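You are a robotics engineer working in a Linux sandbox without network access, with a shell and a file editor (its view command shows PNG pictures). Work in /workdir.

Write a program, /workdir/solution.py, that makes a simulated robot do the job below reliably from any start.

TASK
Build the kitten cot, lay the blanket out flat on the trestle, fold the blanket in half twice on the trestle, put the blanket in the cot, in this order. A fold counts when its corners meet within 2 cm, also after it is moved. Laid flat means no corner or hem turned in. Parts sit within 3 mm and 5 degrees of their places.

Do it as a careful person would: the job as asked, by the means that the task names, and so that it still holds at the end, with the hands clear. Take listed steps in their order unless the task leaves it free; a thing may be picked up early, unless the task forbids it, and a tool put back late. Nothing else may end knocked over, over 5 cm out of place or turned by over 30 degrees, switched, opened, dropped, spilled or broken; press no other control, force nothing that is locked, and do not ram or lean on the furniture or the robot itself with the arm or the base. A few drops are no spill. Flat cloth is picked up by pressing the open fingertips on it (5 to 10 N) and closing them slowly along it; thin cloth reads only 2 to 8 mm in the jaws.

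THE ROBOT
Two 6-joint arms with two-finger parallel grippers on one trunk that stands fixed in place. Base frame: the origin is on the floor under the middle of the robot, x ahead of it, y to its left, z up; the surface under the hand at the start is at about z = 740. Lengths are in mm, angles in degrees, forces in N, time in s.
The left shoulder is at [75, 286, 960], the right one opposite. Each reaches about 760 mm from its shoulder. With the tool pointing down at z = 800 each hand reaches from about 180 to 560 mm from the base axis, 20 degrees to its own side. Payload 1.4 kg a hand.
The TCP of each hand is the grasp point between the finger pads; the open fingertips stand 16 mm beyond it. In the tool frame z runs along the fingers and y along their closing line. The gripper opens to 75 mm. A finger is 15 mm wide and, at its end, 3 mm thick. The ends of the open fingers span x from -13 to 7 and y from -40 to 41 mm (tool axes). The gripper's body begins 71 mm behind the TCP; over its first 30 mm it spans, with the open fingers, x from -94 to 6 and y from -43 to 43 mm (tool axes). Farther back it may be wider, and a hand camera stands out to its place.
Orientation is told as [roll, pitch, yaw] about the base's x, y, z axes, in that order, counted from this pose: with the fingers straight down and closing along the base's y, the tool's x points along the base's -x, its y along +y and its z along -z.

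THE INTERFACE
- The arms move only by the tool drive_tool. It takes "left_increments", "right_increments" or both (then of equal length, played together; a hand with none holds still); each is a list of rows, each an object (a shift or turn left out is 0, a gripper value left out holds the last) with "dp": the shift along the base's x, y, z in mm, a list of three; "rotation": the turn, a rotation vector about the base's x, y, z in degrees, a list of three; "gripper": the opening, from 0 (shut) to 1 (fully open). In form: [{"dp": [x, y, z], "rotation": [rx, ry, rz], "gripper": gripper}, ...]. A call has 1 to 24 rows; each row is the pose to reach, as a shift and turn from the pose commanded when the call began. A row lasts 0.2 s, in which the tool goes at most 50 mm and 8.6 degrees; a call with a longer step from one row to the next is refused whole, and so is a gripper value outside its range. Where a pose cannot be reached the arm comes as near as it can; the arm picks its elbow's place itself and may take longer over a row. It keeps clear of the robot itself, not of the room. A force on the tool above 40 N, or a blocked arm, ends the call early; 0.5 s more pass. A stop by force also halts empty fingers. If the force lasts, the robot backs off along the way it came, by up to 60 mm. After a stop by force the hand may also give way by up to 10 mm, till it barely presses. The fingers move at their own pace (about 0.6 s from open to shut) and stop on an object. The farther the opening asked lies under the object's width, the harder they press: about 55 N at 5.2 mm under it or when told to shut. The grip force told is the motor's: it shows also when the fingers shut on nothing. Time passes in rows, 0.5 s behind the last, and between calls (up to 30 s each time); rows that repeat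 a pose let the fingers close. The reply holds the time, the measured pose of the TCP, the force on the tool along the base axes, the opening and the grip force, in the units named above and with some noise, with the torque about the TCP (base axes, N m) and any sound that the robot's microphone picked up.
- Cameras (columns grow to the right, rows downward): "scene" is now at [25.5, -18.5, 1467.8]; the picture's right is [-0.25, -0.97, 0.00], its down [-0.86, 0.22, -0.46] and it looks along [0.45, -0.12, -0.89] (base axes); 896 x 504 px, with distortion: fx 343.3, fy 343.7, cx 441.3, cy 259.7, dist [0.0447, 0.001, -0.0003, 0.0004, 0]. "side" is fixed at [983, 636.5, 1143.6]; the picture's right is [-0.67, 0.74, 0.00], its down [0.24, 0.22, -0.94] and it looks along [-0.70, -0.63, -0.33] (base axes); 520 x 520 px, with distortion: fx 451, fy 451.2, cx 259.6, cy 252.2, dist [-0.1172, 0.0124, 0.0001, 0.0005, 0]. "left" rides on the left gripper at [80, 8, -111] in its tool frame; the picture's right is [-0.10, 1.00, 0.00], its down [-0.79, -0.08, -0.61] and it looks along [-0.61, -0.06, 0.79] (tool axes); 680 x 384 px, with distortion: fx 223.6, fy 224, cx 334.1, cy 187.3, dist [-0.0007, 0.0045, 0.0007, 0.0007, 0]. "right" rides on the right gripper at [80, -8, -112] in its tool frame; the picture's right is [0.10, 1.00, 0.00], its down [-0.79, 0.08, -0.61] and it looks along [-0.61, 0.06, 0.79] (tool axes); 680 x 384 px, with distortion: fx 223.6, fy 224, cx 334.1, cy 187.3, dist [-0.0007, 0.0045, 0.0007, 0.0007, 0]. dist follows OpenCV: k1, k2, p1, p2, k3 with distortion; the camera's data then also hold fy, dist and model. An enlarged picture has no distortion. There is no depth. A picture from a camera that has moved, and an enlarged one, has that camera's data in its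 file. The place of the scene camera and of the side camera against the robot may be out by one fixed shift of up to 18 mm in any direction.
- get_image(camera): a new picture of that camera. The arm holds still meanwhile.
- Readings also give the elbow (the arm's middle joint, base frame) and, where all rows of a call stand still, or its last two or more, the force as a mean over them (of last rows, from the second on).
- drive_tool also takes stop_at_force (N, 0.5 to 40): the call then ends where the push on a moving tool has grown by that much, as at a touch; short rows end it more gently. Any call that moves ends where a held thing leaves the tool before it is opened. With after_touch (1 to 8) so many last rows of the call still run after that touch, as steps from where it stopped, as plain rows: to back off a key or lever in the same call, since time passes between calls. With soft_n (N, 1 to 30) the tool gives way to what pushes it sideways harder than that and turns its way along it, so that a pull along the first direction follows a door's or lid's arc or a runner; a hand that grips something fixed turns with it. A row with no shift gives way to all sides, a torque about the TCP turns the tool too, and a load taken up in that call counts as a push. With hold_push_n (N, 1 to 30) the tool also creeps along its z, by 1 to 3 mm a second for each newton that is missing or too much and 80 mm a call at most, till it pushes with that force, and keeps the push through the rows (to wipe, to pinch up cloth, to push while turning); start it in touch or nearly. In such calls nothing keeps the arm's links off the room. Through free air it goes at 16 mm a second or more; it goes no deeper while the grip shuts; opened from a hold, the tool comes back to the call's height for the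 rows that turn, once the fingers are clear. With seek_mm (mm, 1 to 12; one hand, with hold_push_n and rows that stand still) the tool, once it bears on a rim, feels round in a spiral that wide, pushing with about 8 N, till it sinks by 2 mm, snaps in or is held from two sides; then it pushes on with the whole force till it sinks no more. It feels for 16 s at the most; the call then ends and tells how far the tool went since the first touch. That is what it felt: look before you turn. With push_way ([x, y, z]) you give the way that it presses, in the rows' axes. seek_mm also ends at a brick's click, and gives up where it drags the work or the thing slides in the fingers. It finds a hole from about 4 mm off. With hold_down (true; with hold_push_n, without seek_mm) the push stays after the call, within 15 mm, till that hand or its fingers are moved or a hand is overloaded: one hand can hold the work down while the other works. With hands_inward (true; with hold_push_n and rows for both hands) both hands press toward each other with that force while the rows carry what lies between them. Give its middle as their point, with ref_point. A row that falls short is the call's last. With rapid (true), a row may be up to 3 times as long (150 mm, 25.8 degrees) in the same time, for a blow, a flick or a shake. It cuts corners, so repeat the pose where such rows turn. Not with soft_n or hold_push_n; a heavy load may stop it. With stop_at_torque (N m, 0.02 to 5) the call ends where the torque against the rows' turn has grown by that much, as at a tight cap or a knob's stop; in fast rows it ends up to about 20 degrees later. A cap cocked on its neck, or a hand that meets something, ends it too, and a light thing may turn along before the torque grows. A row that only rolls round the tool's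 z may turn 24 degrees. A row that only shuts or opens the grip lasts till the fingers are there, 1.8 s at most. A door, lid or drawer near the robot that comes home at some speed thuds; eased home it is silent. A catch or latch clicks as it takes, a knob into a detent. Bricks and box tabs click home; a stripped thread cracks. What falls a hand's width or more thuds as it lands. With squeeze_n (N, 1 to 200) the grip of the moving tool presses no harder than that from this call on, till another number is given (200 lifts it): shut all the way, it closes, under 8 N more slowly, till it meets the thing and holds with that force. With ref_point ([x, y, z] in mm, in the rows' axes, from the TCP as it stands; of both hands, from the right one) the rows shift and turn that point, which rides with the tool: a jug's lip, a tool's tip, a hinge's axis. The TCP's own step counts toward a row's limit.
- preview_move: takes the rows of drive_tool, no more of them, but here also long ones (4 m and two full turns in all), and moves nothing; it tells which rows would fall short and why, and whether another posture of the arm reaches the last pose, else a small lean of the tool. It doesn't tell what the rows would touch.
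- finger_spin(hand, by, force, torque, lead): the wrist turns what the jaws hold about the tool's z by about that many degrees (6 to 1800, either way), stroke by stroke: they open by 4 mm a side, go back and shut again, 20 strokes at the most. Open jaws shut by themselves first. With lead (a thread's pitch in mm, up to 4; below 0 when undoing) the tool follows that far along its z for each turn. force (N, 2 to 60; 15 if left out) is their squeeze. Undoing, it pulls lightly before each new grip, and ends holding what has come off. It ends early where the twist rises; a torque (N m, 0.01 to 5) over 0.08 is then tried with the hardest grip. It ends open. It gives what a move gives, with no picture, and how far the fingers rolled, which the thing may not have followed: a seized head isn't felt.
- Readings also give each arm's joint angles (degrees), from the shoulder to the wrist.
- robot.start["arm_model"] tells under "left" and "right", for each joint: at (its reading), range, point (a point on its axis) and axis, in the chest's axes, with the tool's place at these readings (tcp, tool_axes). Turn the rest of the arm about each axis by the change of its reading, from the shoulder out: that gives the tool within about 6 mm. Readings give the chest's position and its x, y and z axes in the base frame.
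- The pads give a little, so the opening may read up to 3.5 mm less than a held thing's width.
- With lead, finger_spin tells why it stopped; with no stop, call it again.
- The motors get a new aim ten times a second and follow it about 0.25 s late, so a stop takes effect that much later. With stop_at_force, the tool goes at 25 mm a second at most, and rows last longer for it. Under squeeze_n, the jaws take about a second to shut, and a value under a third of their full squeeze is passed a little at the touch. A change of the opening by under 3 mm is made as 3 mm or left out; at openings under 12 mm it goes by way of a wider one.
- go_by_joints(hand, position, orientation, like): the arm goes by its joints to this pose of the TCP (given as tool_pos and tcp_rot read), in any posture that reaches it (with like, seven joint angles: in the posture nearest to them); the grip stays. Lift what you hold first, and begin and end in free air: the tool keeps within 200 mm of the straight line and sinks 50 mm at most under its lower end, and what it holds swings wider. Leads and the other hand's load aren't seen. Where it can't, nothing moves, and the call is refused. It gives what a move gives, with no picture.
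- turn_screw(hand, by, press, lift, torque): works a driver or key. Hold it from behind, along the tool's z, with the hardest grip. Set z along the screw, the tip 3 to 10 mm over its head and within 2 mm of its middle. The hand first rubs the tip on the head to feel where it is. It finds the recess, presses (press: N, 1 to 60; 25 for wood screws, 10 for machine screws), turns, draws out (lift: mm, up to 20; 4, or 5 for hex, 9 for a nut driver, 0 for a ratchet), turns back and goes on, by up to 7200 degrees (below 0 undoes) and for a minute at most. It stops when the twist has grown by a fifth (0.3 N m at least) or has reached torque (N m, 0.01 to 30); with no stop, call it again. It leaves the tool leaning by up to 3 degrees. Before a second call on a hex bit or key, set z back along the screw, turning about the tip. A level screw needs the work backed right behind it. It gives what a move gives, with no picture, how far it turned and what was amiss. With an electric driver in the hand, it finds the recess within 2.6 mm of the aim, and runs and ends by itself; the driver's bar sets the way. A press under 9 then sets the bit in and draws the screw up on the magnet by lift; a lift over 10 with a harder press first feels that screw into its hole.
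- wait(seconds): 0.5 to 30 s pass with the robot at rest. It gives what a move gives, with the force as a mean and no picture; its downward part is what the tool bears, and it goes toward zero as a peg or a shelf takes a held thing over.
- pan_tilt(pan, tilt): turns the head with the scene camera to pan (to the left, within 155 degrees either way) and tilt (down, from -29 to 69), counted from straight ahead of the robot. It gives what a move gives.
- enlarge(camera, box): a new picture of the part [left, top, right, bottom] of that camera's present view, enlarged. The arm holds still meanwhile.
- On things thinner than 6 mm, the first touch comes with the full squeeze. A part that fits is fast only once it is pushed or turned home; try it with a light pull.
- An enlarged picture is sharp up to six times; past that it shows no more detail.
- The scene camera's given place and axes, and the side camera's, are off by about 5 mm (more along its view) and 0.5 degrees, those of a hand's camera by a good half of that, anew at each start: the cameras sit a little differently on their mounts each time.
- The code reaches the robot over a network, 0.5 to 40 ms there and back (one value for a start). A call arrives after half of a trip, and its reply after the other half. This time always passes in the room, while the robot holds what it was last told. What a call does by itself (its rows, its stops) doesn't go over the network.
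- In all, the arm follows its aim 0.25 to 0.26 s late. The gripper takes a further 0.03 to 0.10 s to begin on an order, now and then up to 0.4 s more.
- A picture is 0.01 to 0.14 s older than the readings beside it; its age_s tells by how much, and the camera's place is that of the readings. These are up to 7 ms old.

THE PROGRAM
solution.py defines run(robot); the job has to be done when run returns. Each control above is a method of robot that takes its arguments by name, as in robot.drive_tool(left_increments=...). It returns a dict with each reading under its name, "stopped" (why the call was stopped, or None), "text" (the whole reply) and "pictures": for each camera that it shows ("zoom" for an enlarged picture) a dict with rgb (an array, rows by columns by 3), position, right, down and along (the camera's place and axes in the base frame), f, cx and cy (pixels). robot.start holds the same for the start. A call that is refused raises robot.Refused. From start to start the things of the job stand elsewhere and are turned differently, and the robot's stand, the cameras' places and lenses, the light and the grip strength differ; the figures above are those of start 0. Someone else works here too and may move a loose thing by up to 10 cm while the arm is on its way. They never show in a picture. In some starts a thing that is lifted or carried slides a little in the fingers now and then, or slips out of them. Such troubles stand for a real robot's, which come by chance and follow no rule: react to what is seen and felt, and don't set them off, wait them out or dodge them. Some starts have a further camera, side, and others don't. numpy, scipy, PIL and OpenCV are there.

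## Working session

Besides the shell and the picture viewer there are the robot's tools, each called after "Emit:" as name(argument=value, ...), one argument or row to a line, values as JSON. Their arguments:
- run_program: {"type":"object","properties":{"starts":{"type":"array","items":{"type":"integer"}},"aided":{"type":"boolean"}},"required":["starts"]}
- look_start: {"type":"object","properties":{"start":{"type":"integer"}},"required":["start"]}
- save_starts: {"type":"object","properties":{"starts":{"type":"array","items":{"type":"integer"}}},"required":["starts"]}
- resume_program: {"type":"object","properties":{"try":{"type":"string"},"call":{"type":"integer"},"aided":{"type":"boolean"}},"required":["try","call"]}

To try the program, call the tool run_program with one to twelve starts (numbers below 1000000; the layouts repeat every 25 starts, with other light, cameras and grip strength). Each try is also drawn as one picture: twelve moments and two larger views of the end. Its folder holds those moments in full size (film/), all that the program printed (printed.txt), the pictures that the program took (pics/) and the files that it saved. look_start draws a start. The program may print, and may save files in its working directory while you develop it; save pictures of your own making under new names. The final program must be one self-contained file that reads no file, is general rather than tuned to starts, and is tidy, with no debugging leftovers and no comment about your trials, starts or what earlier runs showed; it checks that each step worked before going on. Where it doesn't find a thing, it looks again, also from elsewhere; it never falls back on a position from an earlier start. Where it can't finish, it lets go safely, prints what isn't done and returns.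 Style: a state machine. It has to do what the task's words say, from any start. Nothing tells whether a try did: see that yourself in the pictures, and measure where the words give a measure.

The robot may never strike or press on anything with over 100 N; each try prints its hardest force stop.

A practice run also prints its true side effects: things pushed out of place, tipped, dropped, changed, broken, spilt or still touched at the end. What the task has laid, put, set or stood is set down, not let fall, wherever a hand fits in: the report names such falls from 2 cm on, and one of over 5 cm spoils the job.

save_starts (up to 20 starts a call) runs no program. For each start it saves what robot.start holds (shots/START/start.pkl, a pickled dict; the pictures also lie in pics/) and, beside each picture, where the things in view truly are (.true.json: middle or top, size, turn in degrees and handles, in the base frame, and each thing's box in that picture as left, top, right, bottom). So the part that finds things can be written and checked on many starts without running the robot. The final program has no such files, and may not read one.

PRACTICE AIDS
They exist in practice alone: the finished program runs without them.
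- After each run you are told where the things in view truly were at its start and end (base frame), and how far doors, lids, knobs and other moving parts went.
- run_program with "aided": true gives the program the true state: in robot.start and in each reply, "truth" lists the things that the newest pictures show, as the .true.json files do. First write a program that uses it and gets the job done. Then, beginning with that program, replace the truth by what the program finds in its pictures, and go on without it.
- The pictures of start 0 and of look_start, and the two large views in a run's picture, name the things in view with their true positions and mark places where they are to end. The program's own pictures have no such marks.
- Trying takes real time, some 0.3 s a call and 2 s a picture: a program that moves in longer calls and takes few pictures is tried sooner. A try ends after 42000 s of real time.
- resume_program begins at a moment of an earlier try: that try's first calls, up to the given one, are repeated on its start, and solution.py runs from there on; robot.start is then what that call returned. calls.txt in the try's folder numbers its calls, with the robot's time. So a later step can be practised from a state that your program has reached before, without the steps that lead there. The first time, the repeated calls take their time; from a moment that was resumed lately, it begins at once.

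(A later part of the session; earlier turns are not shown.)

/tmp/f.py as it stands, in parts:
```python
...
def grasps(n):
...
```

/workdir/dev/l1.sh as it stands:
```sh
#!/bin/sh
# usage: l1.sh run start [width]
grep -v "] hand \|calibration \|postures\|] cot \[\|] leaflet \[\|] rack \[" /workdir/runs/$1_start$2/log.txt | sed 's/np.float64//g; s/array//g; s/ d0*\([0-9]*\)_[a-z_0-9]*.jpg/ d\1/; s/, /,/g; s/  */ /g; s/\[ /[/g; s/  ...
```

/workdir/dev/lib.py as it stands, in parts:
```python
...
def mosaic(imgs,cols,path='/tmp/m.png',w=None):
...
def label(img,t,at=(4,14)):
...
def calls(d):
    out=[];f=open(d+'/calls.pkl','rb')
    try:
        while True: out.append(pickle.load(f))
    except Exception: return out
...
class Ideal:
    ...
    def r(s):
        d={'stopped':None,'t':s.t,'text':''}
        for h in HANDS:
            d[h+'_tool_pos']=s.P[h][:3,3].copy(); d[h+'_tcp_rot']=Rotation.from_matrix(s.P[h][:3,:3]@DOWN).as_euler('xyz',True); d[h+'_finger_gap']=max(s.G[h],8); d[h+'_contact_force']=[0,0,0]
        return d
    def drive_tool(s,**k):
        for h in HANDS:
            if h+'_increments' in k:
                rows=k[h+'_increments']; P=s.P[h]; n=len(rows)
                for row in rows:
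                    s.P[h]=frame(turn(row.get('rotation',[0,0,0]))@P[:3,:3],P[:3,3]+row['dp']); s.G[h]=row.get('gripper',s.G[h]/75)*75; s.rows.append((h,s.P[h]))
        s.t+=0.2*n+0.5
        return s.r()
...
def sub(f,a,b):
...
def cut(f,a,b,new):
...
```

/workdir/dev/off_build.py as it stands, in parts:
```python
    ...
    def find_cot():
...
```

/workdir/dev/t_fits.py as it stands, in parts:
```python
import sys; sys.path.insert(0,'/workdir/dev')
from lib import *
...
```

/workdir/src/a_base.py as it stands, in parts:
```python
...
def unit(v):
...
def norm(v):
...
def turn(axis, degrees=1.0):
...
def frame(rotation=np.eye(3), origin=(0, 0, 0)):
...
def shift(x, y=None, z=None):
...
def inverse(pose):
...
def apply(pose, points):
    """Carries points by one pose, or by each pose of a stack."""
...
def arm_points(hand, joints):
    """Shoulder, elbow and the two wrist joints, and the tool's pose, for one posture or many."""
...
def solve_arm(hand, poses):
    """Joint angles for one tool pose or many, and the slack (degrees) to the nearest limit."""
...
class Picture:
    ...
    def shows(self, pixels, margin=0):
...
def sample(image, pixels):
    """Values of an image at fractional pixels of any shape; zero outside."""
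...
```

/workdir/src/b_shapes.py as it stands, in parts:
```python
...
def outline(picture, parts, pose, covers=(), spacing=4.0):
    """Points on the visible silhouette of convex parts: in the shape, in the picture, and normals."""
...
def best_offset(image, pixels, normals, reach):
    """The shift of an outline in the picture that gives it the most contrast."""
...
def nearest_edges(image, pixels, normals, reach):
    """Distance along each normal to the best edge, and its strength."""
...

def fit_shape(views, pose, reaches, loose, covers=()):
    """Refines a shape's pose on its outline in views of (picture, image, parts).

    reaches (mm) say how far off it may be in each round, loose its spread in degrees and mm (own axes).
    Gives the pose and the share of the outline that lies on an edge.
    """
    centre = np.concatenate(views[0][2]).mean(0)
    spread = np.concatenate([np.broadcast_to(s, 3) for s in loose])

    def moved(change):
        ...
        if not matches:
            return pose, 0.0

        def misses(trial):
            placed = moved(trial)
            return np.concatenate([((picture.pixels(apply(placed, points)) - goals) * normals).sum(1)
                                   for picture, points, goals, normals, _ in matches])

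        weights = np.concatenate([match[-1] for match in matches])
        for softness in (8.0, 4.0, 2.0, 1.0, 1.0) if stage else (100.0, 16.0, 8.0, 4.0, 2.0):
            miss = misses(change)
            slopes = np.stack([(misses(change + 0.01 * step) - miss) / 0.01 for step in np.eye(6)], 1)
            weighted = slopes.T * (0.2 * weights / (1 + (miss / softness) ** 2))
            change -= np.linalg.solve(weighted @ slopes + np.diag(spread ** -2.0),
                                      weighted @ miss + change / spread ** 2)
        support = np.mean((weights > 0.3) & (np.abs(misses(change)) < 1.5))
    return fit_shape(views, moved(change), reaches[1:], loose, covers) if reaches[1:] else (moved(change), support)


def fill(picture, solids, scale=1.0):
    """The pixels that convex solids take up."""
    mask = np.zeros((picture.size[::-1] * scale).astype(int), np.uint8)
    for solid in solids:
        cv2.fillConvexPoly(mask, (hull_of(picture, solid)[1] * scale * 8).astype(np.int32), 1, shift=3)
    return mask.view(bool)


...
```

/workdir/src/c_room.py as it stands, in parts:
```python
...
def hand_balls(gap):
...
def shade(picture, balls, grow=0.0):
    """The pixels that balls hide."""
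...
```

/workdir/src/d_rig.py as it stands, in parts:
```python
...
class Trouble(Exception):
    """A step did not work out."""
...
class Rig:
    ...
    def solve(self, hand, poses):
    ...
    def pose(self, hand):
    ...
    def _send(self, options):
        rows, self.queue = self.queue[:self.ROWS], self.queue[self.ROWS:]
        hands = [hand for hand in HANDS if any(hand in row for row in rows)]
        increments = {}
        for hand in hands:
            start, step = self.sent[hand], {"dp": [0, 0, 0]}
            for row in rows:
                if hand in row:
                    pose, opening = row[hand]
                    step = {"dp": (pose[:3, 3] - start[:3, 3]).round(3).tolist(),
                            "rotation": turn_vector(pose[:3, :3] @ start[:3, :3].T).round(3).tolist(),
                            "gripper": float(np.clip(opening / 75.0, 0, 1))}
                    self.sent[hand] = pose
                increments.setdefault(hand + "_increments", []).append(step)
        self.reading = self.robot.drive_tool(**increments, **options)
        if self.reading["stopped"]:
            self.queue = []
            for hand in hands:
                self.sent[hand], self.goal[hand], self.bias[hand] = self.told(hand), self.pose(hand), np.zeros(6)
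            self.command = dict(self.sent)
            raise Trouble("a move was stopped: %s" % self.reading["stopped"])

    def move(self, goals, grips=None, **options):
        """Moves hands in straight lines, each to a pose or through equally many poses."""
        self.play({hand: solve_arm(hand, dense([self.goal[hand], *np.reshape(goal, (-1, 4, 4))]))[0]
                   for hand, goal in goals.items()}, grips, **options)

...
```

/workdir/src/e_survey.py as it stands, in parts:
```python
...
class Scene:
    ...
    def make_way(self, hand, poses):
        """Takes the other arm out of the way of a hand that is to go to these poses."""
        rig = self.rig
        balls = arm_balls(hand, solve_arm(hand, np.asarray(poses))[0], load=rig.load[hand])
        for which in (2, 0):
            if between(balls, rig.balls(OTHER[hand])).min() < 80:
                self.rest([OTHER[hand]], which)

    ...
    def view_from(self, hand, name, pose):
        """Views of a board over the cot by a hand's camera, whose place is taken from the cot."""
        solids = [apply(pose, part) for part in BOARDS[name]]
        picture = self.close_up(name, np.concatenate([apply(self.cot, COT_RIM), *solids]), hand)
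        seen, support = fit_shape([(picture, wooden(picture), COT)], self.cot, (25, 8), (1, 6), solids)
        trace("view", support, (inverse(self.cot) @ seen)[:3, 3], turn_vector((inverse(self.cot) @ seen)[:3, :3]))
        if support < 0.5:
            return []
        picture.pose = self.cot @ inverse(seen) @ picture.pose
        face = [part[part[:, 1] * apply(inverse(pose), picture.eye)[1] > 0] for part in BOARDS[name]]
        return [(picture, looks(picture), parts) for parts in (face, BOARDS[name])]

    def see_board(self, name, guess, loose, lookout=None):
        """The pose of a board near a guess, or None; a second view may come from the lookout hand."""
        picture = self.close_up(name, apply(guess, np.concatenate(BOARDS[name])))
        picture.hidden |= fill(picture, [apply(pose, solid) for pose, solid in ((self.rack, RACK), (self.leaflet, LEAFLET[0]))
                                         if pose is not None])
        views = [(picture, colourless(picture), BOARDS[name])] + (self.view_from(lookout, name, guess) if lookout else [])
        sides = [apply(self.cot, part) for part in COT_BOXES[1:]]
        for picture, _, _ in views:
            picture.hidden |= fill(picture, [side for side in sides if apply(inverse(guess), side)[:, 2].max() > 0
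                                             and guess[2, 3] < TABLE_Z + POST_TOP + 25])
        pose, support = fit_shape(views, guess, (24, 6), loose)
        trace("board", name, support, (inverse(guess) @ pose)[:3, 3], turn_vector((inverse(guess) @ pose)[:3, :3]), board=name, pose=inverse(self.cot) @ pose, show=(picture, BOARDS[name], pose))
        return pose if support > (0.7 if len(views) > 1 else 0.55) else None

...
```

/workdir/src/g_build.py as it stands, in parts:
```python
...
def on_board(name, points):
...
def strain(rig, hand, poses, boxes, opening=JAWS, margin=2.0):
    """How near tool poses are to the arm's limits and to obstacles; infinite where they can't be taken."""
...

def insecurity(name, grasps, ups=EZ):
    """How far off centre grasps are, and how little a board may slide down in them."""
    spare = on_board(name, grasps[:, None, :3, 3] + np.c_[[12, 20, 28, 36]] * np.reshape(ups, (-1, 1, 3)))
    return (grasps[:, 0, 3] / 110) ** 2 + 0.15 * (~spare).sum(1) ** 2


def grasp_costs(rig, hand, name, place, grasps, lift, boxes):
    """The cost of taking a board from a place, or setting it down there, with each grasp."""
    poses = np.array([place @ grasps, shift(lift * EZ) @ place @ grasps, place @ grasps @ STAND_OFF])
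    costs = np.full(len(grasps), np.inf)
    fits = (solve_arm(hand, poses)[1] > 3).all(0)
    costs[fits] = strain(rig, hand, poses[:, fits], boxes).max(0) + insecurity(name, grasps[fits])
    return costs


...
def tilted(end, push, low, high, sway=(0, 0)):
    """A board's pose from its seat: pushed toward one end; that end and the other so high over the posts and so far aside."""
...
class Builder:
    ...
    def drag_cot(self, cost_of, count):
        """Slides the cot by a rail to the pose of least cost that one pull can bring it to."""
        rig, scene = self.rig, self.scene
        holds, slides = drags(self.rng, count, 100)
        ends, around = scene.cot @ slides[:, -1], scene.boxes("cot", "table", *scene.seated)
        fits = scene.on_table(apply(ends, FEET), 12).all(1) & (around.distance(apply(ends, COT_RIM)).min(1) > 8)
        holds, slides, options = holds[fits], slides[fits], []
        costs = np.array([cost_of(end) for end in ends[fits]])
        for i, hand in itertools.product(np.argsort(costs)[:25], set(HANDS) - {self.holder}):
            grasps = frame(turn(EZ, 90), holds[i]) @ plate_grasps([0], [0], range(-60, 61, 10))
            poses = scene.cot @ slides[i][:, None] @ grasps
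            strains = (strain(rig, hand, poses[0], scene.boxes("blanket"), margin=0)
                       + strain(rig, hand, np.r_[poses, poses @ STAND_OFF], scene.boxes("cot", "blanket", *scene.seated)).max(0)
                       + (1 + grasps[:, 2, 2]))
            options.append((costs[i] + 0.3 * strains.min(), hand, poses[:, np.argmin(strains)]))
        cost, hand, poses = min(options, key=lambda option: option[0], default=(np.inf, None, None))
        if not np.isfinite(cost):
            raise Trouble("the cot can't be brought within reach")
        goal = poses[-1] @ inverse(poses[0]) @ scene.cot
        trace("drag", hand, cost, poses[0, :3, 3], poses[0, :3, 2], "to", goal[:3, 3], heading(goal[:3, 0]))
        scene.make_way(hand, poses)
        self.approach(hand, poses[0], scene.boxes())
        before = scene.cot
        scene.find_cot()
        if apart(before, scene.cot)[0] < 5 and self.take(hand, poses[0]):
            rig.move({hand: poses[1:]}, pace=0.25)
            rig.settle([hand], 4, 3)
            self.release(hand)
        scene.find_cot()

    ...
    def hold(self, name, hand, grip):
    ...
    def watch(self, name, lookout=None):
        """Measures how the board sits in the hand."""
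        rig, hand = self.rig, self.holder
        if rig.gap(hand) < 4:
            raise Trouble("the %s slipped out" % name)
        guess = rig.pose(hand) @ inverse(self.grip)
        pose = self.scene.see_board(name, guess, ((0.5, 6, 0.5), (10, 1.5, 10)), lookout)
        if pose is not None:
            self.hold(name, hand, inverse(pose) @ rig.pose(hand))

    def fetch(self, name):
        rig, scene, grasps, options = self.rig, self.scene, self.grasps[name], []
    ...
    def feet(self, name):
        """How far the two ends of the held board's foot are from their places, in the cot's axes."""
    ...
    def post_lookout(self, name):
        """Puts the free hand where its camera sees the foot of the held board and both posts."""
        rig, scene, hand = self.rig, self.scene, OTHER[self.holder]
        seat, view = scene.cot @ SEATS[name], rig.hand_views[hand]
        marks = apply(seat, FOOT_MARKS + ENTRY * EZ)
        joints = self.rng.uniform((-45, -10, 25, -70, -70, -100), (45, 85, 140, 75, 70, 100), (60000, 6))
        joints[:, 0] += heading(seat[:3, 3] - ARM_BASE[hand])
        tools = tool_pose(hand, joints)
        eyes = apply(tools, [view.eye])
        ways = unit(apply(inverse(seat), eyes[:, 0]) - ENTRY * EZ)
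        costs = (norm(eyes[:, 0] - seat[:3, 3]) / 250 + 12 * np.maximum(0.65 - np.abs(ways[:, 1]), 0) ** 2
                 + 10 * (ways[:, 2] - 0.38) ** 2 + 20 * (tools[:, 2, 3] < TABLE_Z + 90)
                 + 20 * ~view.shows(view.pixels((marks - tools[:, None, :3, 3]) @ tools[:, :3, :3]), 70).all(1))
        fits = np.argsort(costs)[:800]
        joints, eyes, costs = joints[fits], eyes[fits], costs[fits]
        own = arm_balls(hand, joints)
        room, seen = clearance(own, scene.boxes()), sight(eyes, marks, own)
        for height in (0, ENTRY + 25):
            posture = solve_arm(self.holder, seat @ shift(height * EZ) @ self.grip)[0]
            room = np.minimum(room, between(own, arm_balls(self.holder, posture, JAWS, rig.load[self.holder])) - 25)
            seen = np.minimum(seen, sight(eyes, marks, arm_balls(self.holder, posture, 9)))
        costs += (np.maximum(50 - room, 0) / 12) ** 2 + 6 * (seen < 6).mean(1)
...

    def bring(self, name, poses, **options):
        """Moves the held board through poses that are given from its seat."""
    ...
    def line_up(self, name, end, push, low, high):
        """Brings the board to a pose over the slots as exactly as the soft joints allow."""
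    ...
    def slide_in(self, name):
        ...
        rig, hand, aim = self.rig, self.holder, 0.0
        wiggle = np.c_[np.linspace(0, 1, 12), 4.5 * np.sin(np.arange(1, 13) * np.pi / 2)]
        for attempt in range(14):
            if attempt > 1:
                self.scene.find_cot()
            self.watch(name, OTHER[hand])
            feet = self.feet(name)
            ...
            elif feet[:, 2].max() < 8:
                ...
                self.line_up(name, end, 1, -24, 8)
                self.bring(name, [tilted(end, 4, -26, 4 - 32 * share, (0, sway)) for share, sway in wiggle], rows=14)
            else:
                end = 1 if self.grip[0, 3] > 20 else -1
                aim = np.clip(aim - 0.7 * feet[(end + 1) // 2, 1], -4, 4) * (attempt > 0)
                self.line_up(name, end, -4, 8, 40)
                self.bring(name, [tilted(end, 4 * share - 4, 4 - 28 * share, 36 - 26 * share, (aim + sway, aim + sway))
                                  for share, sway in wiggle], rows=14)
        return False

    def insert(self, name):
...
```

View /tmp/m.png

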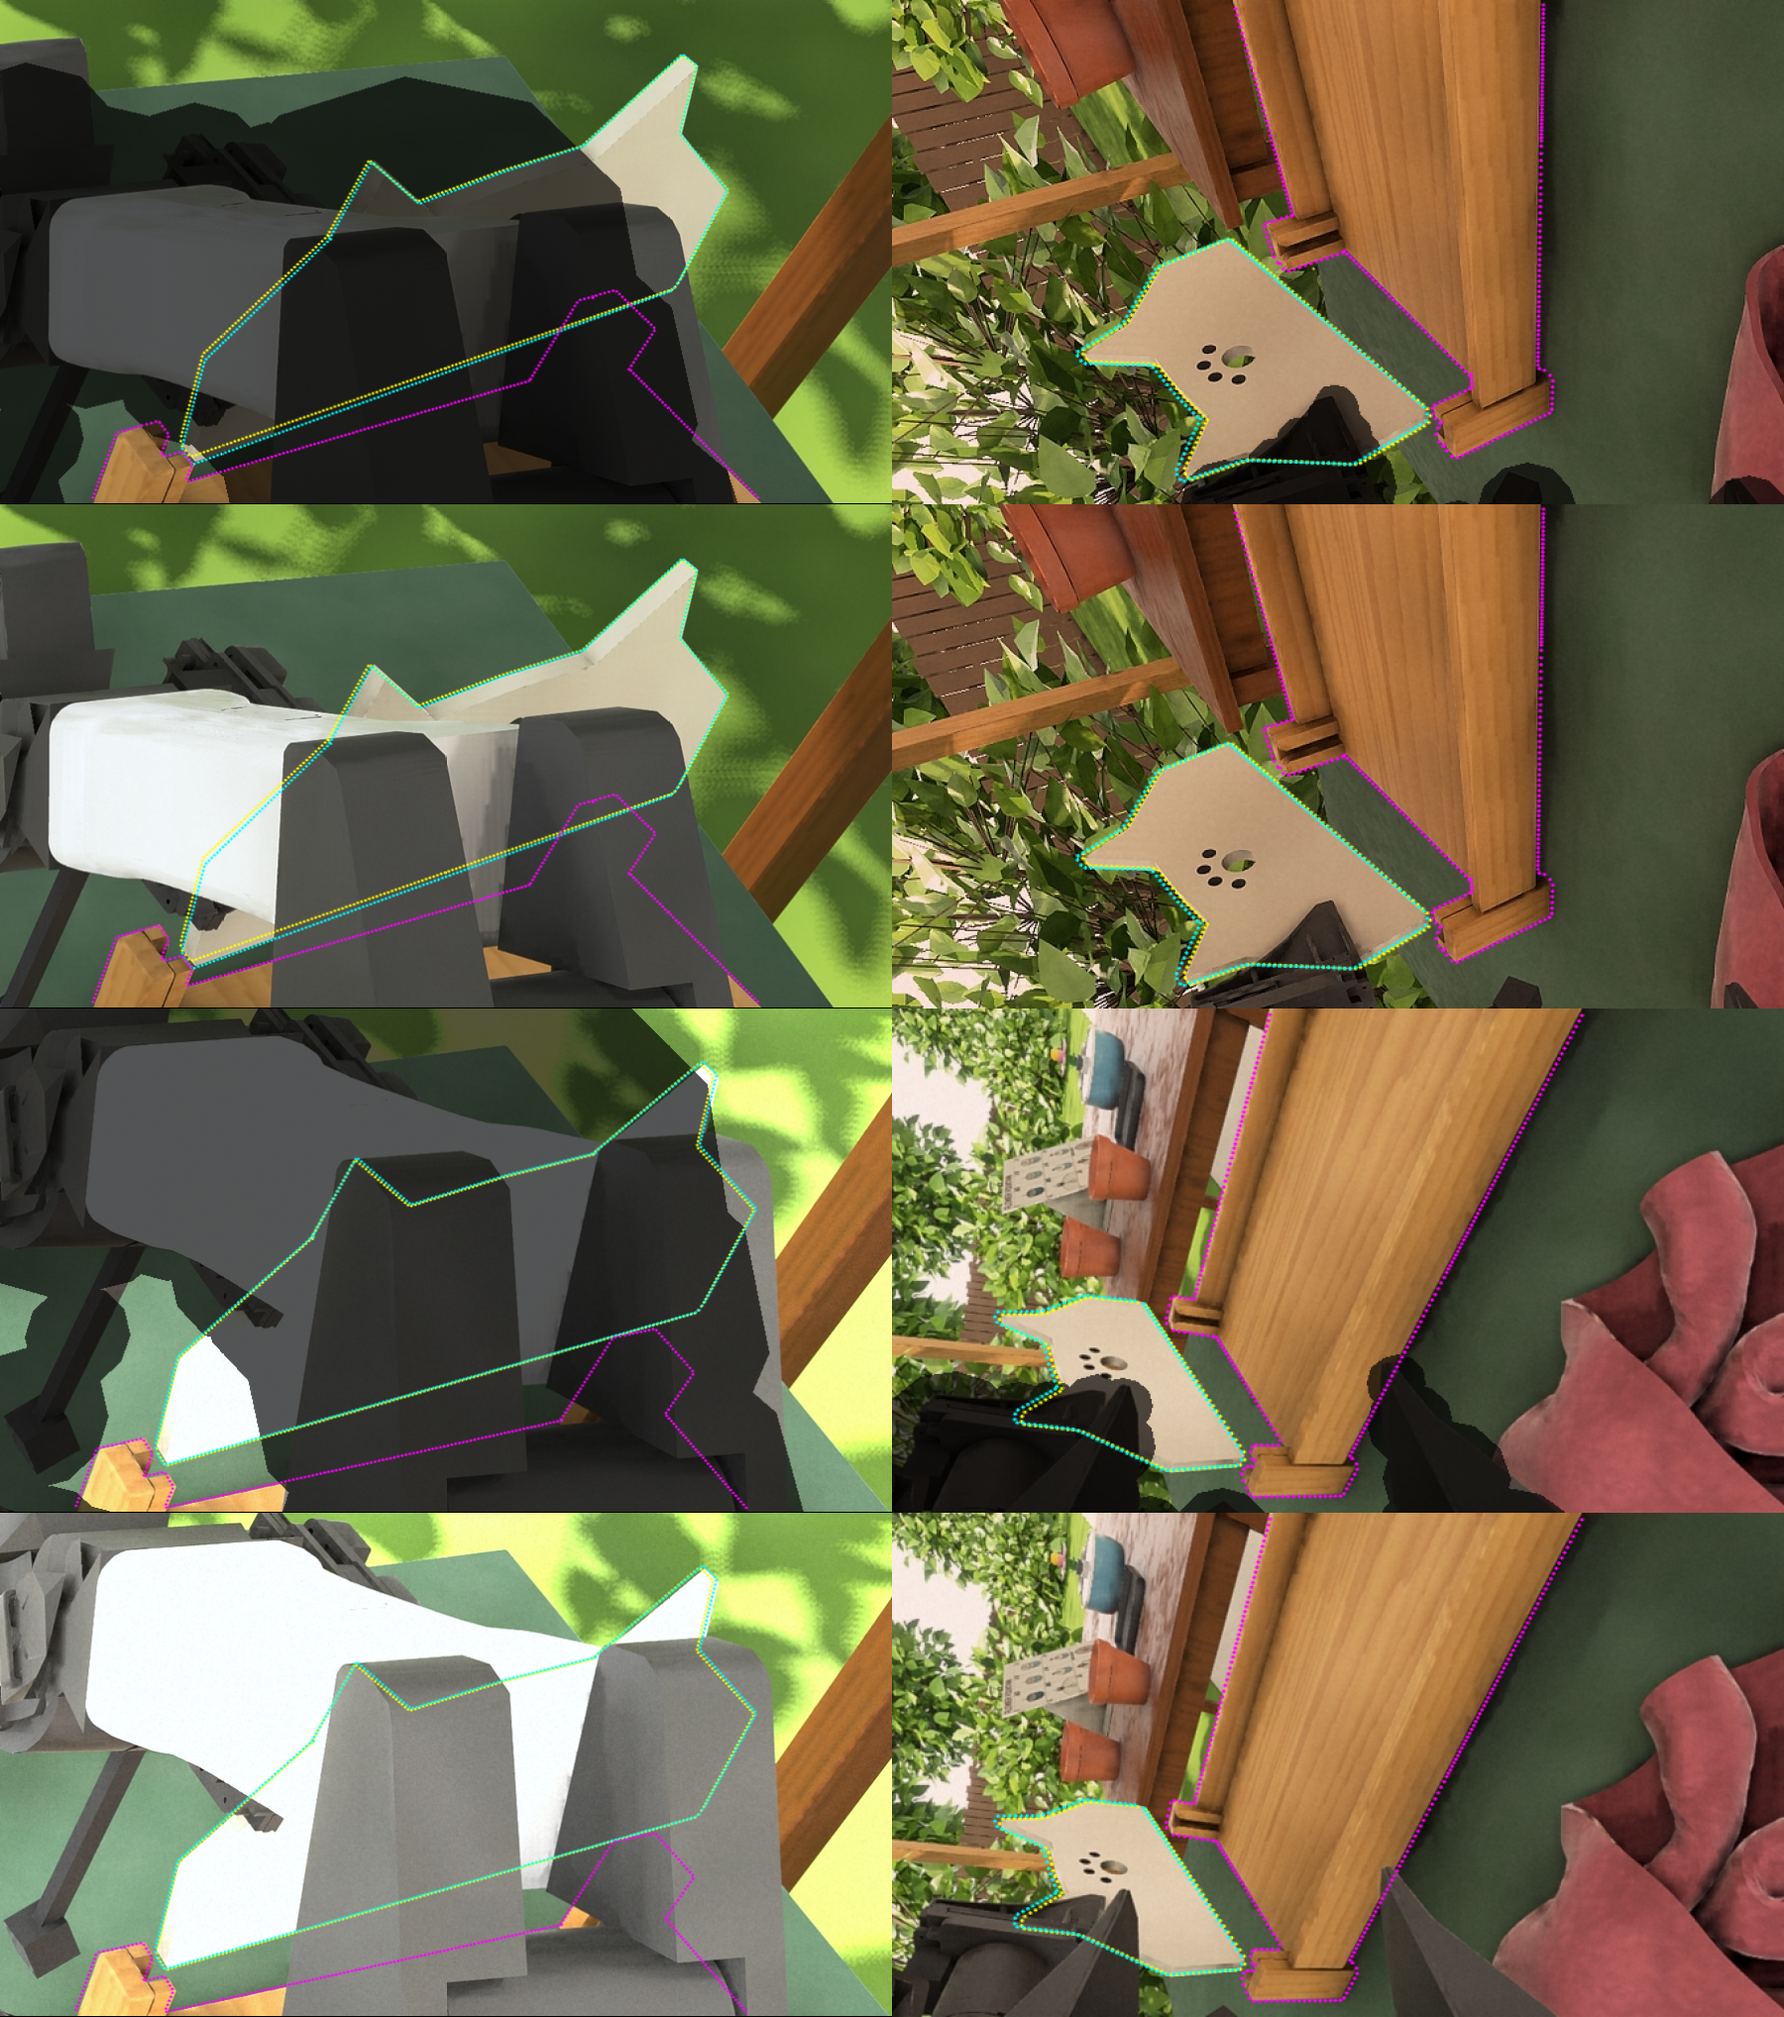

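```bash
cd /workdir && python3 - <<'E'
import sys; sys.path.insert(0,'/workdir/dev')
from lib import *
cut('b','''        weights = np.concatenate([match[-1] for match in matches])''','''    return fit_shape(views, moved(change)''','''        weights = np.concatenate([match[-1] for match in matches])
        alike = np.concatenate([(match[3] @ match[3].T > 0.999).sum(1) for match in matches])
        swells = np.repeat(np.eye(len(matches)), [len(match[-1]) for match in matches], 0)
        swell, priors = np.zeros(len(matches)), np.r_[spread, np.full(len(matches), float(os.environ.get("SW", 1)))] ** -2.0
        for softness in (8.0, 4.0, 2.0, 1.0, 1.0) if stage else (100.0, 16.0, 8.0, 4.0, 2.0):
            miss = misses(change)
            slopes = np.c_[np.stack([(misses(change + 0.01 * step) - miss) / 0.01 for step in np.eye(6)], 1), swells]
            weighted = slopes.T * weights / (1 + ((miss + swells @ swell) / softness) ** 2) / (float(os.environ.get("A", 5)) + float(os.environ.get("B", 0)) * alike)
            step = np.linalg.solve(weighted @ slopes + np.diag(priors), weighted @ miss + priors * np.r_[change, 0 * swell])
            change, swell = change - step[:6], -step[6:]
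        support = np.mean((weights > 0.3) & (np.abs(misses(change) + swells @ swell) < 1.5))
    if os.environ.get("V") and not reaches[1:]: print(swell, round(support,2))
''')
E
(SW=1 python3 dev/t_fits.py 2 1 > /tmp/a.txt &  SW=1 A=2 B=0.3 python3 dev/t_fits.py 2 1 > /tmp/b.txt; wait); paste /tmp/a.txt /tmp/b.txt | sed 's/plane [-0-9.]* rejected//g' | column -t -s$'\t'
```

```text
bash: column: command not found
```

```bash
cd /workdir && paste /tmp/a.txt /tmp/b.txt | sed 's/plane [-0-9.]* rejected//g'
```

```text
(1, 'h') [0.4 0.9 0.1] [0.3 0.6 0.5]  0	(1, 'h') [ 0.3  0.9 -0.2] [1.  1.2 0.6]  0
(1, 'f') [-1.   1.7 -0. ] [2.7 0.1 0.3]  0	(1, 'f') [-0.5  1.6  0.1] [2.  0.1 0.3]  0
(10, 'h') [ 0.2 -1.   0.3] [0.3 0.1 0.4]  0	(10, 'h') [ 0.4 -0.8 -0. ] [0.3 0.2 0.3]  0
(11, 'h') [-1.7 -0.   1.2] [0.7 0.7 0.6]  0	(11, 'h') [-0.9  0.5  0.7] [1.1 0.9 0.8]  0
(11, 'f') [1.2 0.1 1.5] [3.3 1.  0.6]  2	(11, 'f') [-0.8  0.1  1.1] [1.5 0.8 1. ]  2
(12, 'h') [-2.4 -1.7  1.1] [0.3 0.4 0.3]  0	(12, 'h') [-2.2 -1.4  0.9] [0.4 0.4 0.3]  0
(12, 'f') [-1.   1.5  1.3] [3.  0.6 0.4]  0	(12, 'f') [-2.9  1.4  1.2] [0.2 0.4 0.3]  0
(14, 'h') [-1.6 -0.9  0.6] [0.4 0.6 0.3]  0	(14, 'h') [-1.6 -0.9  0.7] [0.6 0.7 0.3]  0
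(14, 'f') [0.4 1.7 1. ] [0.2 0.4 0.4]  0	(14, 'f') [0.9 1.7 1. ] [0.3 0.4 0.3]  0
(15, 'h') [ 1.   0.5 -0.6] [0.3 0.6 0.6]  0	(15, 'h') [ 1.6  1.3 -0.8] [0.5 0.8 0.7]  0
(16, 'h') [-2.8 -0.2  0.2] [0.6 0.5 0.4]  0	(16, 'h') [-2.3  0.3  0. ] [0.7 0.5 0.3]  0
(16, 'f') [-2.9  1.4  7.6] [5.3 0.7 9.7]  3	(16, 'f') [-2.9  1.4  7.2] [5.3 0.8 8.9]  3
(3, 'h') [-0.7 -0.6 -0.1] [0.3 0.3 0.2]  0	(3, 'h') [-0.8 -0.7 -0. ] [0.4 0.4 0.3]  0
(3, 'f') [1.  0.5 0.4] [0.3 0.2 0.4]  0	(3, 'f') [1.1 0.5 0.6] [0.3 0.3 0.3]  0
(8, 'h') [-0.4 -0.7  0.2] [0.2 0.1 0.3]  0	(8, 'h') [-0.1 -0.2 -0.2] [0.3 0.3 0.3]  0
(8, 'f') [1.2 0.7 0.7] [0.8 0.2 0.3]  0	(8, 'f') [1.  0.6 0.8] [0.4 0.4 0.7]  1
(9, 'h') [ 2.6  2.  -2.4] [0.2 0.3 0.5]  0	(9, 'h') [ 3.2  2.6 -3. ] [0.3 0.6 0.5]  0
(9, 'f') [-2.4  2.2  0.5] [0.4 0.3 0.2]  0	(9, 'f') [-2.3  2.2  0.5] [0.4 0.3 0.2]  0
rms [2.5 1.3 3.1 3.2 0. ] median [1.2 1.  0.5 2.6 0. ] 67	rms [2.4 1.4 3.  3.2 0. ] median [1.6 1.  0.6 2.6 0. ] 66
```

```bash
cd /workdir && python3 - <<'E'
import sys; sys.path.insert(0,'/workdir/dev')
from lib import *
cut('b','''def fit_shape(''','''def fill(''','''def fit_shape(views, pose, reaches, loose, covers=(), swelling=0.01):
    """Refines a shape's pose on its outline in views of (picture, image, parts).

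    reaches (mm) say how far off it may be in each round, loose its spread in degrees and mm (own axes),
    swelling by how many pixels blur may widen it. Gives the pose and the share of the outline that lies on an edge.
    """
    centre = np.concatenate(views[0][2]).mean(0)
    spread = np.concatenate([np.broadcast_to(s, 3) for s in loose] + [np.full(len(views), swelling)])

    def moved(change):
        return pose @ frame(turn(change[:3]), centre + change[3:6]) @ shift(-centre)

    change, support = np.zeros(len(spread)), 0.0
    for stage, share in enumerate((0.5, 0.35, 0.2, 0.1, 0.05, 0.0)):
        matches = []
        for index, (picture, image, parts) in enumerate(views):
            points, pixels, normals = outline(picture, parts, moved(change), covers)
            if len(points) < 10:
                continue
            span = reaches[0] * picture.focal[0] / norm(apply(pose, centre) - picture.eye)
            if stage == 0:
                pixels = pixels + best_offset(image, pixels, normals, span)
            offsets, strength = nearest_edges(image, pixels, normals, 2.0 + share * span)
            weights = np.clip((strength - 0.1) / 0.3, 0, 1) * picture.shows(pixels, 3)
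            matches.append((index, picture, points, pixels + offsets[:, None] * normals, normals, weights))
        if not matches:
            return pose, 0.0

        def misses(trial):
            placed = moved(trial)
            return np.concatenate([((picture.pixels(apply(placed, points)) - goals) * normals).sum(1) + trial[6 + index]
                                   for index, picture, points, goals, normals, _ in matches])

        weights = np.concatenate([match[-1] for match in matches])
        for softness in (8.0, 4.0, 2.0, 1.0, 1.0) if stage else (100.0, 16.0, 8.0, 4.0, 2.0):
            miss = misses(change)
            slopes = np.stack([(misses(change + 0.01 * step) - miss) / 0.01 for step in np.eye(len(change))], 1)
            weighted = slopes.T * (0.2 * weights / (1 + (miss / softness) ** 2))
            change -= np.linalg.solve(weighted @ slopes + np.diag(spread ** -2.0),
                                      weighted @ miss + change / spread ** 2)
        support = np.mean((weights > 0.3) & (np.abs(misses(change)) < 1.5))
    if reaches[1:]:
        return fit_shape(views, moved(change), reaches[1:], loose, covers, swelling)
    return moved(change), support


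''')
sub('e','(25, 8), (1, 6), solids)','(25, 8), (1, 6), solids, 1.0)')
sub('e','pose, support = fit_shape(views, guess, (24, 6), loose)','pose, support = fit_shape(views, guess, (24, 6), loose, swelling=1.0)')
E
python3 dev/t_fits.py 2 1 | tail -1;  python3 dev/t_fits.py 18 5 | tail -1
cat > /tmp/c.py <<'E'
import sys; sys.path.insert(0,'/workdir/dev')
from lib import *
def told(r,h): return frame(Rotation.from_euler("xyz", r[h + "_tcp_rot"], True).as_matrix() @ DOWN, r[h + "_tool_pos"])
def segs(r,h):
    P,T=arm_points(h,solve_arm(h,told(r,h))[0]); P=np.r_[P,[apply(T,(-44,0,-70)),apply(T,(0,0,0))]]
    return [np.linspace(a,b,12) for a,b in zip(P,P[1:])]
def table(r):
    A,B=segs(r,'left'),segs(r,'right'); M=np.array([[norm(a[:,None]-b).min() for b in B] for a in A]); return np.minimum(M,M.T)
best=np.full((5,5),999.)
for d in sorted(glob.glob('/workdir/runs/0*')):
    if not os.path.exists(d+'/calls.pkl'): continue
    for c in calls(d):
        if c[1]!='drive_tool': continue
        if 'would meet' in c[3]['text']:
            print(d,c[0],re.search(r'\(row.*',c[3]['text'])[0][:100]); 
            if 'other arm' in c[3]['text']: print(table(c[3]))
        elif norm(np.subtract(c[3]['left_tool_pos'],c[3]['right_tool_pos']))<400: best=np.minimum(best,table(c[3]))
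print(best)
E
python3 /tmp/c.py
```

```text
rms [2.4 1.3 3.1 3.2 0. ] median [1.6 1.  0.5 2.6 0. ] 67
rms [2.8 1.6 5.  3.3 0. ] median [1.2 1.  0.6 2.6 0. ] 59
/workdir/runs/012_start10 75 (row 18: the arm would meet the robot's body; short by 5.0 mm and 1.0 degrees)
/workdir/runs/016_start4 65 (row 22: the arm would meet the other arm; short by 22.0 mm and 1.0 degrees)
[[441.  201.  139.1 139.1 187.1]
 [201.  201.1 139.7 139.7 153.7]
 [139.1 139.7 260.  200.7 200.7]
 [139.1 139.7 200.7 215.2 197.3]
 [187.1 153.7 200.7 197.3 185.7]]
[[390.4 180.2 120.7 120.7 150.2]
 [180.2 180.2 135.7 135.7 121. ]
 [120.7 135.7 199.6 140.6 129.2]
 [120.7 135.7 140.6 117.3  69. ]
 [150.2 121.  129.2  69.   39.6]]
```

```bash
cd /workdir && python3 - <<'E'
import sys; sys.path.insert(0,'/workdir/dev')
from lib import *
cut('d','''        if self.reading["stopped"]:''','''    def move(''','''        stop = self.reading["stopped"] or ("out of reach" in self.reading["text"] and "it fell short")
        if stop:
            self.queue = []
            for hand in hands:
                self.sent[hand] = self.told(hand)
            for hand in HANDS:
                if self.command[hand] is not self.sent[hand]:
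                    self.command[hand], self.goal[hand], self.bias[hand] = self.sent[hand], self.pose(hand), np.zeros(6)
                    self.opening[hand] = self.gap(hand) * (self.reading[hand + "_grasp_force"] < 10)
            raise Trouble("a move was stopped: %s" % stop)

''')
cut('g','''def insecurity(''','''def grasp_costs(''','''def insecurity(name, grasps, ups=EZ):
    """How far off centre grasps are, and how little a board may slide down in them."""
    above = apply(grasps, [6 * EZ]) + np.c_[[16, 24, 32, 40]] * np.reshape(ups, (-1, 1, 3))
    spare = on_board(name, above - 6 * EX) & on_board(name, above + 6 * EX)
    return (grasps[:, 0, 3] / 110) ** 2 + 0.3 * (~spare).sum(1) ** 2


''')
sub('g','''                       + (1 + grasps[:, 2, 2]))''','''                       + (1 + grasps[:, 2, 2]) + 20 * np.maximum(digging, 0) ** 2)''')
sub('g','''            strains = (strain(rig, hand, poses[0]''','''            digging = poses[0, :, :3, 2] @ unit(poses[-1, 0, :3, 3] - poses[0, 0, :3, 3])
            strains = (strain(rig, hand, poses[0]''')
sub('g','''        if pose is not None:
            self.hold(name, hand, inverse(pose) @ rig.pose(hand))''','''        if pose is not None:
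            grip = inverse(pose) @ rig.pose(hand)
            if ((pose - guess) @ self.grip)[2, 3] < 10 and abs(grip[1, 3]) < 11:
                self.hold(name, hand, grip)''')
sub('g','''        marks = apply(seat, FOOT_MARKS + ENTRY * EZ)
''','''        marks = apply(seat, FOOT_MARKS * (1, 1, 2) + ENTRY * EZ)
        fingers = hand_balls(75.0)[len(HAND_BALLS):]
        open_view = (~shade(view, (fingers[:, :3], fingers[:, 3]), 4)).view(np.uint8)
''')
sub('g','''        ways = unit(apply(inverse(seat), eyes[:, 0]) - ENTRY * EZ)
''','''        ways = unit(apply(inverse(seat), eyes[:, 0]) - ENTRY * EZ)
        pixels = view.pixels((marks - tools[:, None, :3, 3]) @ tools[:, :3, :3])
''')
sub('g','''                 + 20 * ~view.shows(view.pixels((marks - tools[:, None, :3, 3]) @ tools[:, :3, :3]), 70).all(1))
''','''                 + 20 * ~view.shows(pixels, 60).all(1) + 12 * (1 - sample(open_view, pixels).mean(1))
                 + 2 * (norm(eyes[:, 0] - apply(rig.goal[hand], view.eye)) < 70))
''')
sub('g','''        for attempt in range(14):
            if attempt > 1:
                self.scene.find_cot()
''','''        for attempt in range(8):
            if attempt > 1:
                self.scene.find_cot()
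            back, aside = self.rng.uniform((3, -3), (9, 3)) if attempt > 2 else (4.5, 0)
''')
sub('g','''                aim = np.clip(aim - 0.7 * feet[(end + 1) // 2, 1], -4, 4) * (attempt > 0)
                self.line_up(name, end, -4, 8, 40)
                self.bring(name, [tilted(end, 4 * share - 4, 4 - 28 * share, 36 - 26 * share, (aim + sway, aim + sway))
''','''                aim = np.clip(aim - 0.7 * feet[(end + 1) // 2, 1] + aside, -4, 4) * (attempt > 0)
                self.line_up(name, end, -back, 8, 40)
                self.bring(name, [tilted(end, back * (share - 1), 4 - 28 * share, 36 - 26 * share, (aim + sway, aim + sway))
''')
sub('g','''4 - 32 * share, (0, sway))''','''4 - 32 * share, (0, aside + sway))''')
E
cat dev/off_build.py; (python3 dev/off_build.py 0 3 4 6 8 10 > /tmp/a.txt 2>&1 & python3 dev/off_build.py 15 16 9 22 23 > /tmp/b.txt 2>&1; wait); cat /tmp/a.txt /tmp/b.txt | cut -c1-400
```

```text
import sys; sys.path.insert(0,'/workdir/dev')
import lib
from lib import *
out=[]
lib.trace=lambda *a,**k: out.append(' '.join(map(fmt,a))) if a[0] in('fetch','meeting','drag') else None
for s in map(int,sys.argv[1:]):
    g,sc=offline(s); t=time.time(); b=Builder(g,sc); out.clear()
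    st={}
    def find_cot():
        sc.boards.update({n:sc.cot@SEATS[n] for n in sc.seated})
    sc.find_cot=find_cot; sc.see_board=lambda n,p,l,o=None:p
    take,rel=b.take,b.release
    def take2(h,p):
        r=take(h,p); st['p']=p if abs(p[2,3]-790)<.1 and b.holder is None and norm(p[:3,3]-sc.cot[:3,3])<220 else None; return r
    def rel2(h):
        if st['p'] is not None: sc.cot=g.pose(h)@inverse(st['p'])@sc.cot
        rel(h)
    b.take,b.release=take2,rel2
    try:
        for n in BOARDS: b.build(n)
    except Trouble as e: out.append('TROUBLE %s %s'%(e,[(t.name,t.lineno) for t in traceback.extract_tb(e.__traceback__)[1:]]))
    print(s,round(g.robot.t),round(time.time()-t,1),' | '.join(re.sub(r'\s+',' ',o if o[0] in 'Tl' else o.split("[")[0]) for o in out),flush=True)
0 147 21.6 drag right 0.87  | fetch headboard left 6.23  | meeting 3.88  | drag right 0.48  | fetch footboard left 6.18  | meeting 3.78 
3 152 13.6 fetch headboard left 11.51  | meeting 9.48  | meeting 2.17  | fetch footboard left 6.05  | meeting 3.05 
4 143 15.1 drag right 0.99  | fetch headboard left 6.79  | meeting 3.37  | fetch footboard left 5.29  | meeting 3.05 
6 167 22.1 drag right 0.81  | fetch headboard left 11.30  | meeting 9.53  | meeting 2.07  | fetch footboard left 5.92  | meeting 3.85 
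8 96 14.8 drag right 0.81  | fetch headboard left 2.40  | fetch footboard left 2.15 
10 152 20.1 drag right 0.87  | fetch headboard left 7.57  | meeting 4.78  | drag right 0.48  | fetch footboard left 4.90  | meeting 2.54 
15 167 13.2 drag right 1.23  | fetch headboard left 8.17  | meeting 3.87  | fetch footboard left 4.79  | meeting 2.63 
16 129 13.9 drag right 1.57  | fetch headboard left 5.70  | fetch footboard left 7.11  | meeting 5.10 
9 148 15.8 drag right 0.76  | fetch headboard left 5.37  | meeting 2.32  | fetch footboard left 6.15  | meeting 3.74 
22 137 14.0 drag right 1.63  | fetch headboard left 6.32  | meeting 3.66  | fetch footboard left 5.74  | meeting 3.23 
23 140 13.4 fetch headboard left 5.91  | meeting 3.70  | fetch footboard left 7.11  | meeting 4.59 
```

```bash
cd /workdir && ls -d runs/012* && sh dev/l1.sh 012 13 230 | head -40; python3 - <<'E'
import sys; sys.path.insert(0,'/workdir/dev')
from lib import *
fs=sorted(glob.glob('/workdir/runs/012_start13/d*blanket.jpg')+glob.glob('/workdir/runs/012_start13/d*hanging.jpg')+glob.glob('/workdir/runs/012_start13/d*taut.jpg'))
print(fs)
mosaic([label(np.array(Image.open(f)),f[-16:]) for f in fs],3,w=620)
E
```

```text
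runs/012_start1
runs/012_start10
runs/012_start13
runs/012_start16
runs/012_start18
runs/012_start22
44 74s spot [416.8 72.6 740.] 0.44 20.26 
45 74s blanket 0.26 TRUE [[366,67,743],[500,126,754],[414,-8,799],[269,-83,743]] 0.23 d1
48 84s pressed [(([-1.3, 2. ,-0.5]),([0. ,-0.1,-1.]))] 
50 94s pinched [7.8] TRUE [[366,67,743],[500,126,754],[399,-28,801],[277,-79,830]] 0.25 d2
55 101s blanket 0.58 TRUE [[360,-51,743],[426,168,743],[302,-217,775],[413,-183,1066]] 0.28 d3
57 107s pressed [(([3.4,-1.4, 2.4]),([-0.1,-0. ,-1.]))] 
59 111s pinched [5.0] TRUE [[356,-42,744],[417,176,805],[304,-218,777],[413,-183,1066]] 0.26 d4
64 117s taut 620 583.97 TRUE [[530,195,891],[596,336,1142],[549,-45,878],[535,-222,1129]] 0.16 d5
70 126s blanket 0.33 TRUE [[398,243,745],[344,394,856],[409,-44,747],[255,-163,747]] 0.30 d6
70 126s apex [(442,(0.89)),(532,(0.23)),(443,(0.06)),(226,(0.05)),(138,(0.0)),(240,(0.0)),(230,(0.0))] 
72 131s pressed [(([1.2, 2.8,-2.4]),([-0. ,-0.1,-1.]))] 
74 135s pinched [2.5] TRUE [[408,250,745],[331,401,855],[393,-29,848],[296,-156,743]] 0.31 d7
78 140s taut 520 491.11 TRUE [[483,353,948],[573,307,1117],[552,-176,1196],[592,-118,816]] 0.12 d8
81 142s hanging TRUE [[598,333,893],[626,305,1066],[605,-165,1149],[604,-130,760]] 0.15 d9
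84 146s laid TRUE [[423,371,746],[289,294,756],[262,-160,770],[580,-119,744]] 0.69 d10
89 153s blanket 0.74 TRUE [[422,371,746],[293,297,749],[242,-175,752],[581,-118,745]] 0.73 d11
92 162s pressed [(([1.6,-2. , 7.7]),([-0.3, 0.2,-0.9])),(([-0.2, 1.9,-1.7]),([-0. ,-0.1,-1.]))] 
95 180s pinched [2.5,7.8] TRUE [[433,369,746],[268,312,830],[238,-174,854],[539,-132,745]] 0.69 d12
99 186s taut 520 486.02 TRUE [[619,319,841],[572,313,1209],[551,-203,1181],[553,-188,856]] 0.12 d13
102 187s hanging TRUE [[643,324,792],[623,305,1162],[606,-191,1135],[628,-181,805]] 0.17 d14
105 192s laid TRUE [[575,324,745],[248,306,759],[261,-184,772],[571,-194,745]] 0.85 d15
110 197s blanket 0.98 TRUE [[576,323,745],[197,321,749],[185,-177,749],[571,-194,745]] 0.96 d16
['/workdir/runs/012_start13/d001_blanket.jpg', '/workdir/runs/012_start13/d003_blanket.jpg', '/workdir/runs/012_start13/d005_taut.jpg', '/workdir/runs/012_start13/d006_blanket.jpg', '/workdir/runs/012_start13/d008_taut.jpg', '/workdir/runs/012_start13/d009_hanging.jpg', '/workdir/runs/012_start13/d011_blanket.jpg', '/workdir/runs/012_start13/d013_taut.jpg', '/workdir/runs/012_start13/d014_hanging.jpg', '/workdir/runs/012_start13/d016_blanket.jpg']
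```

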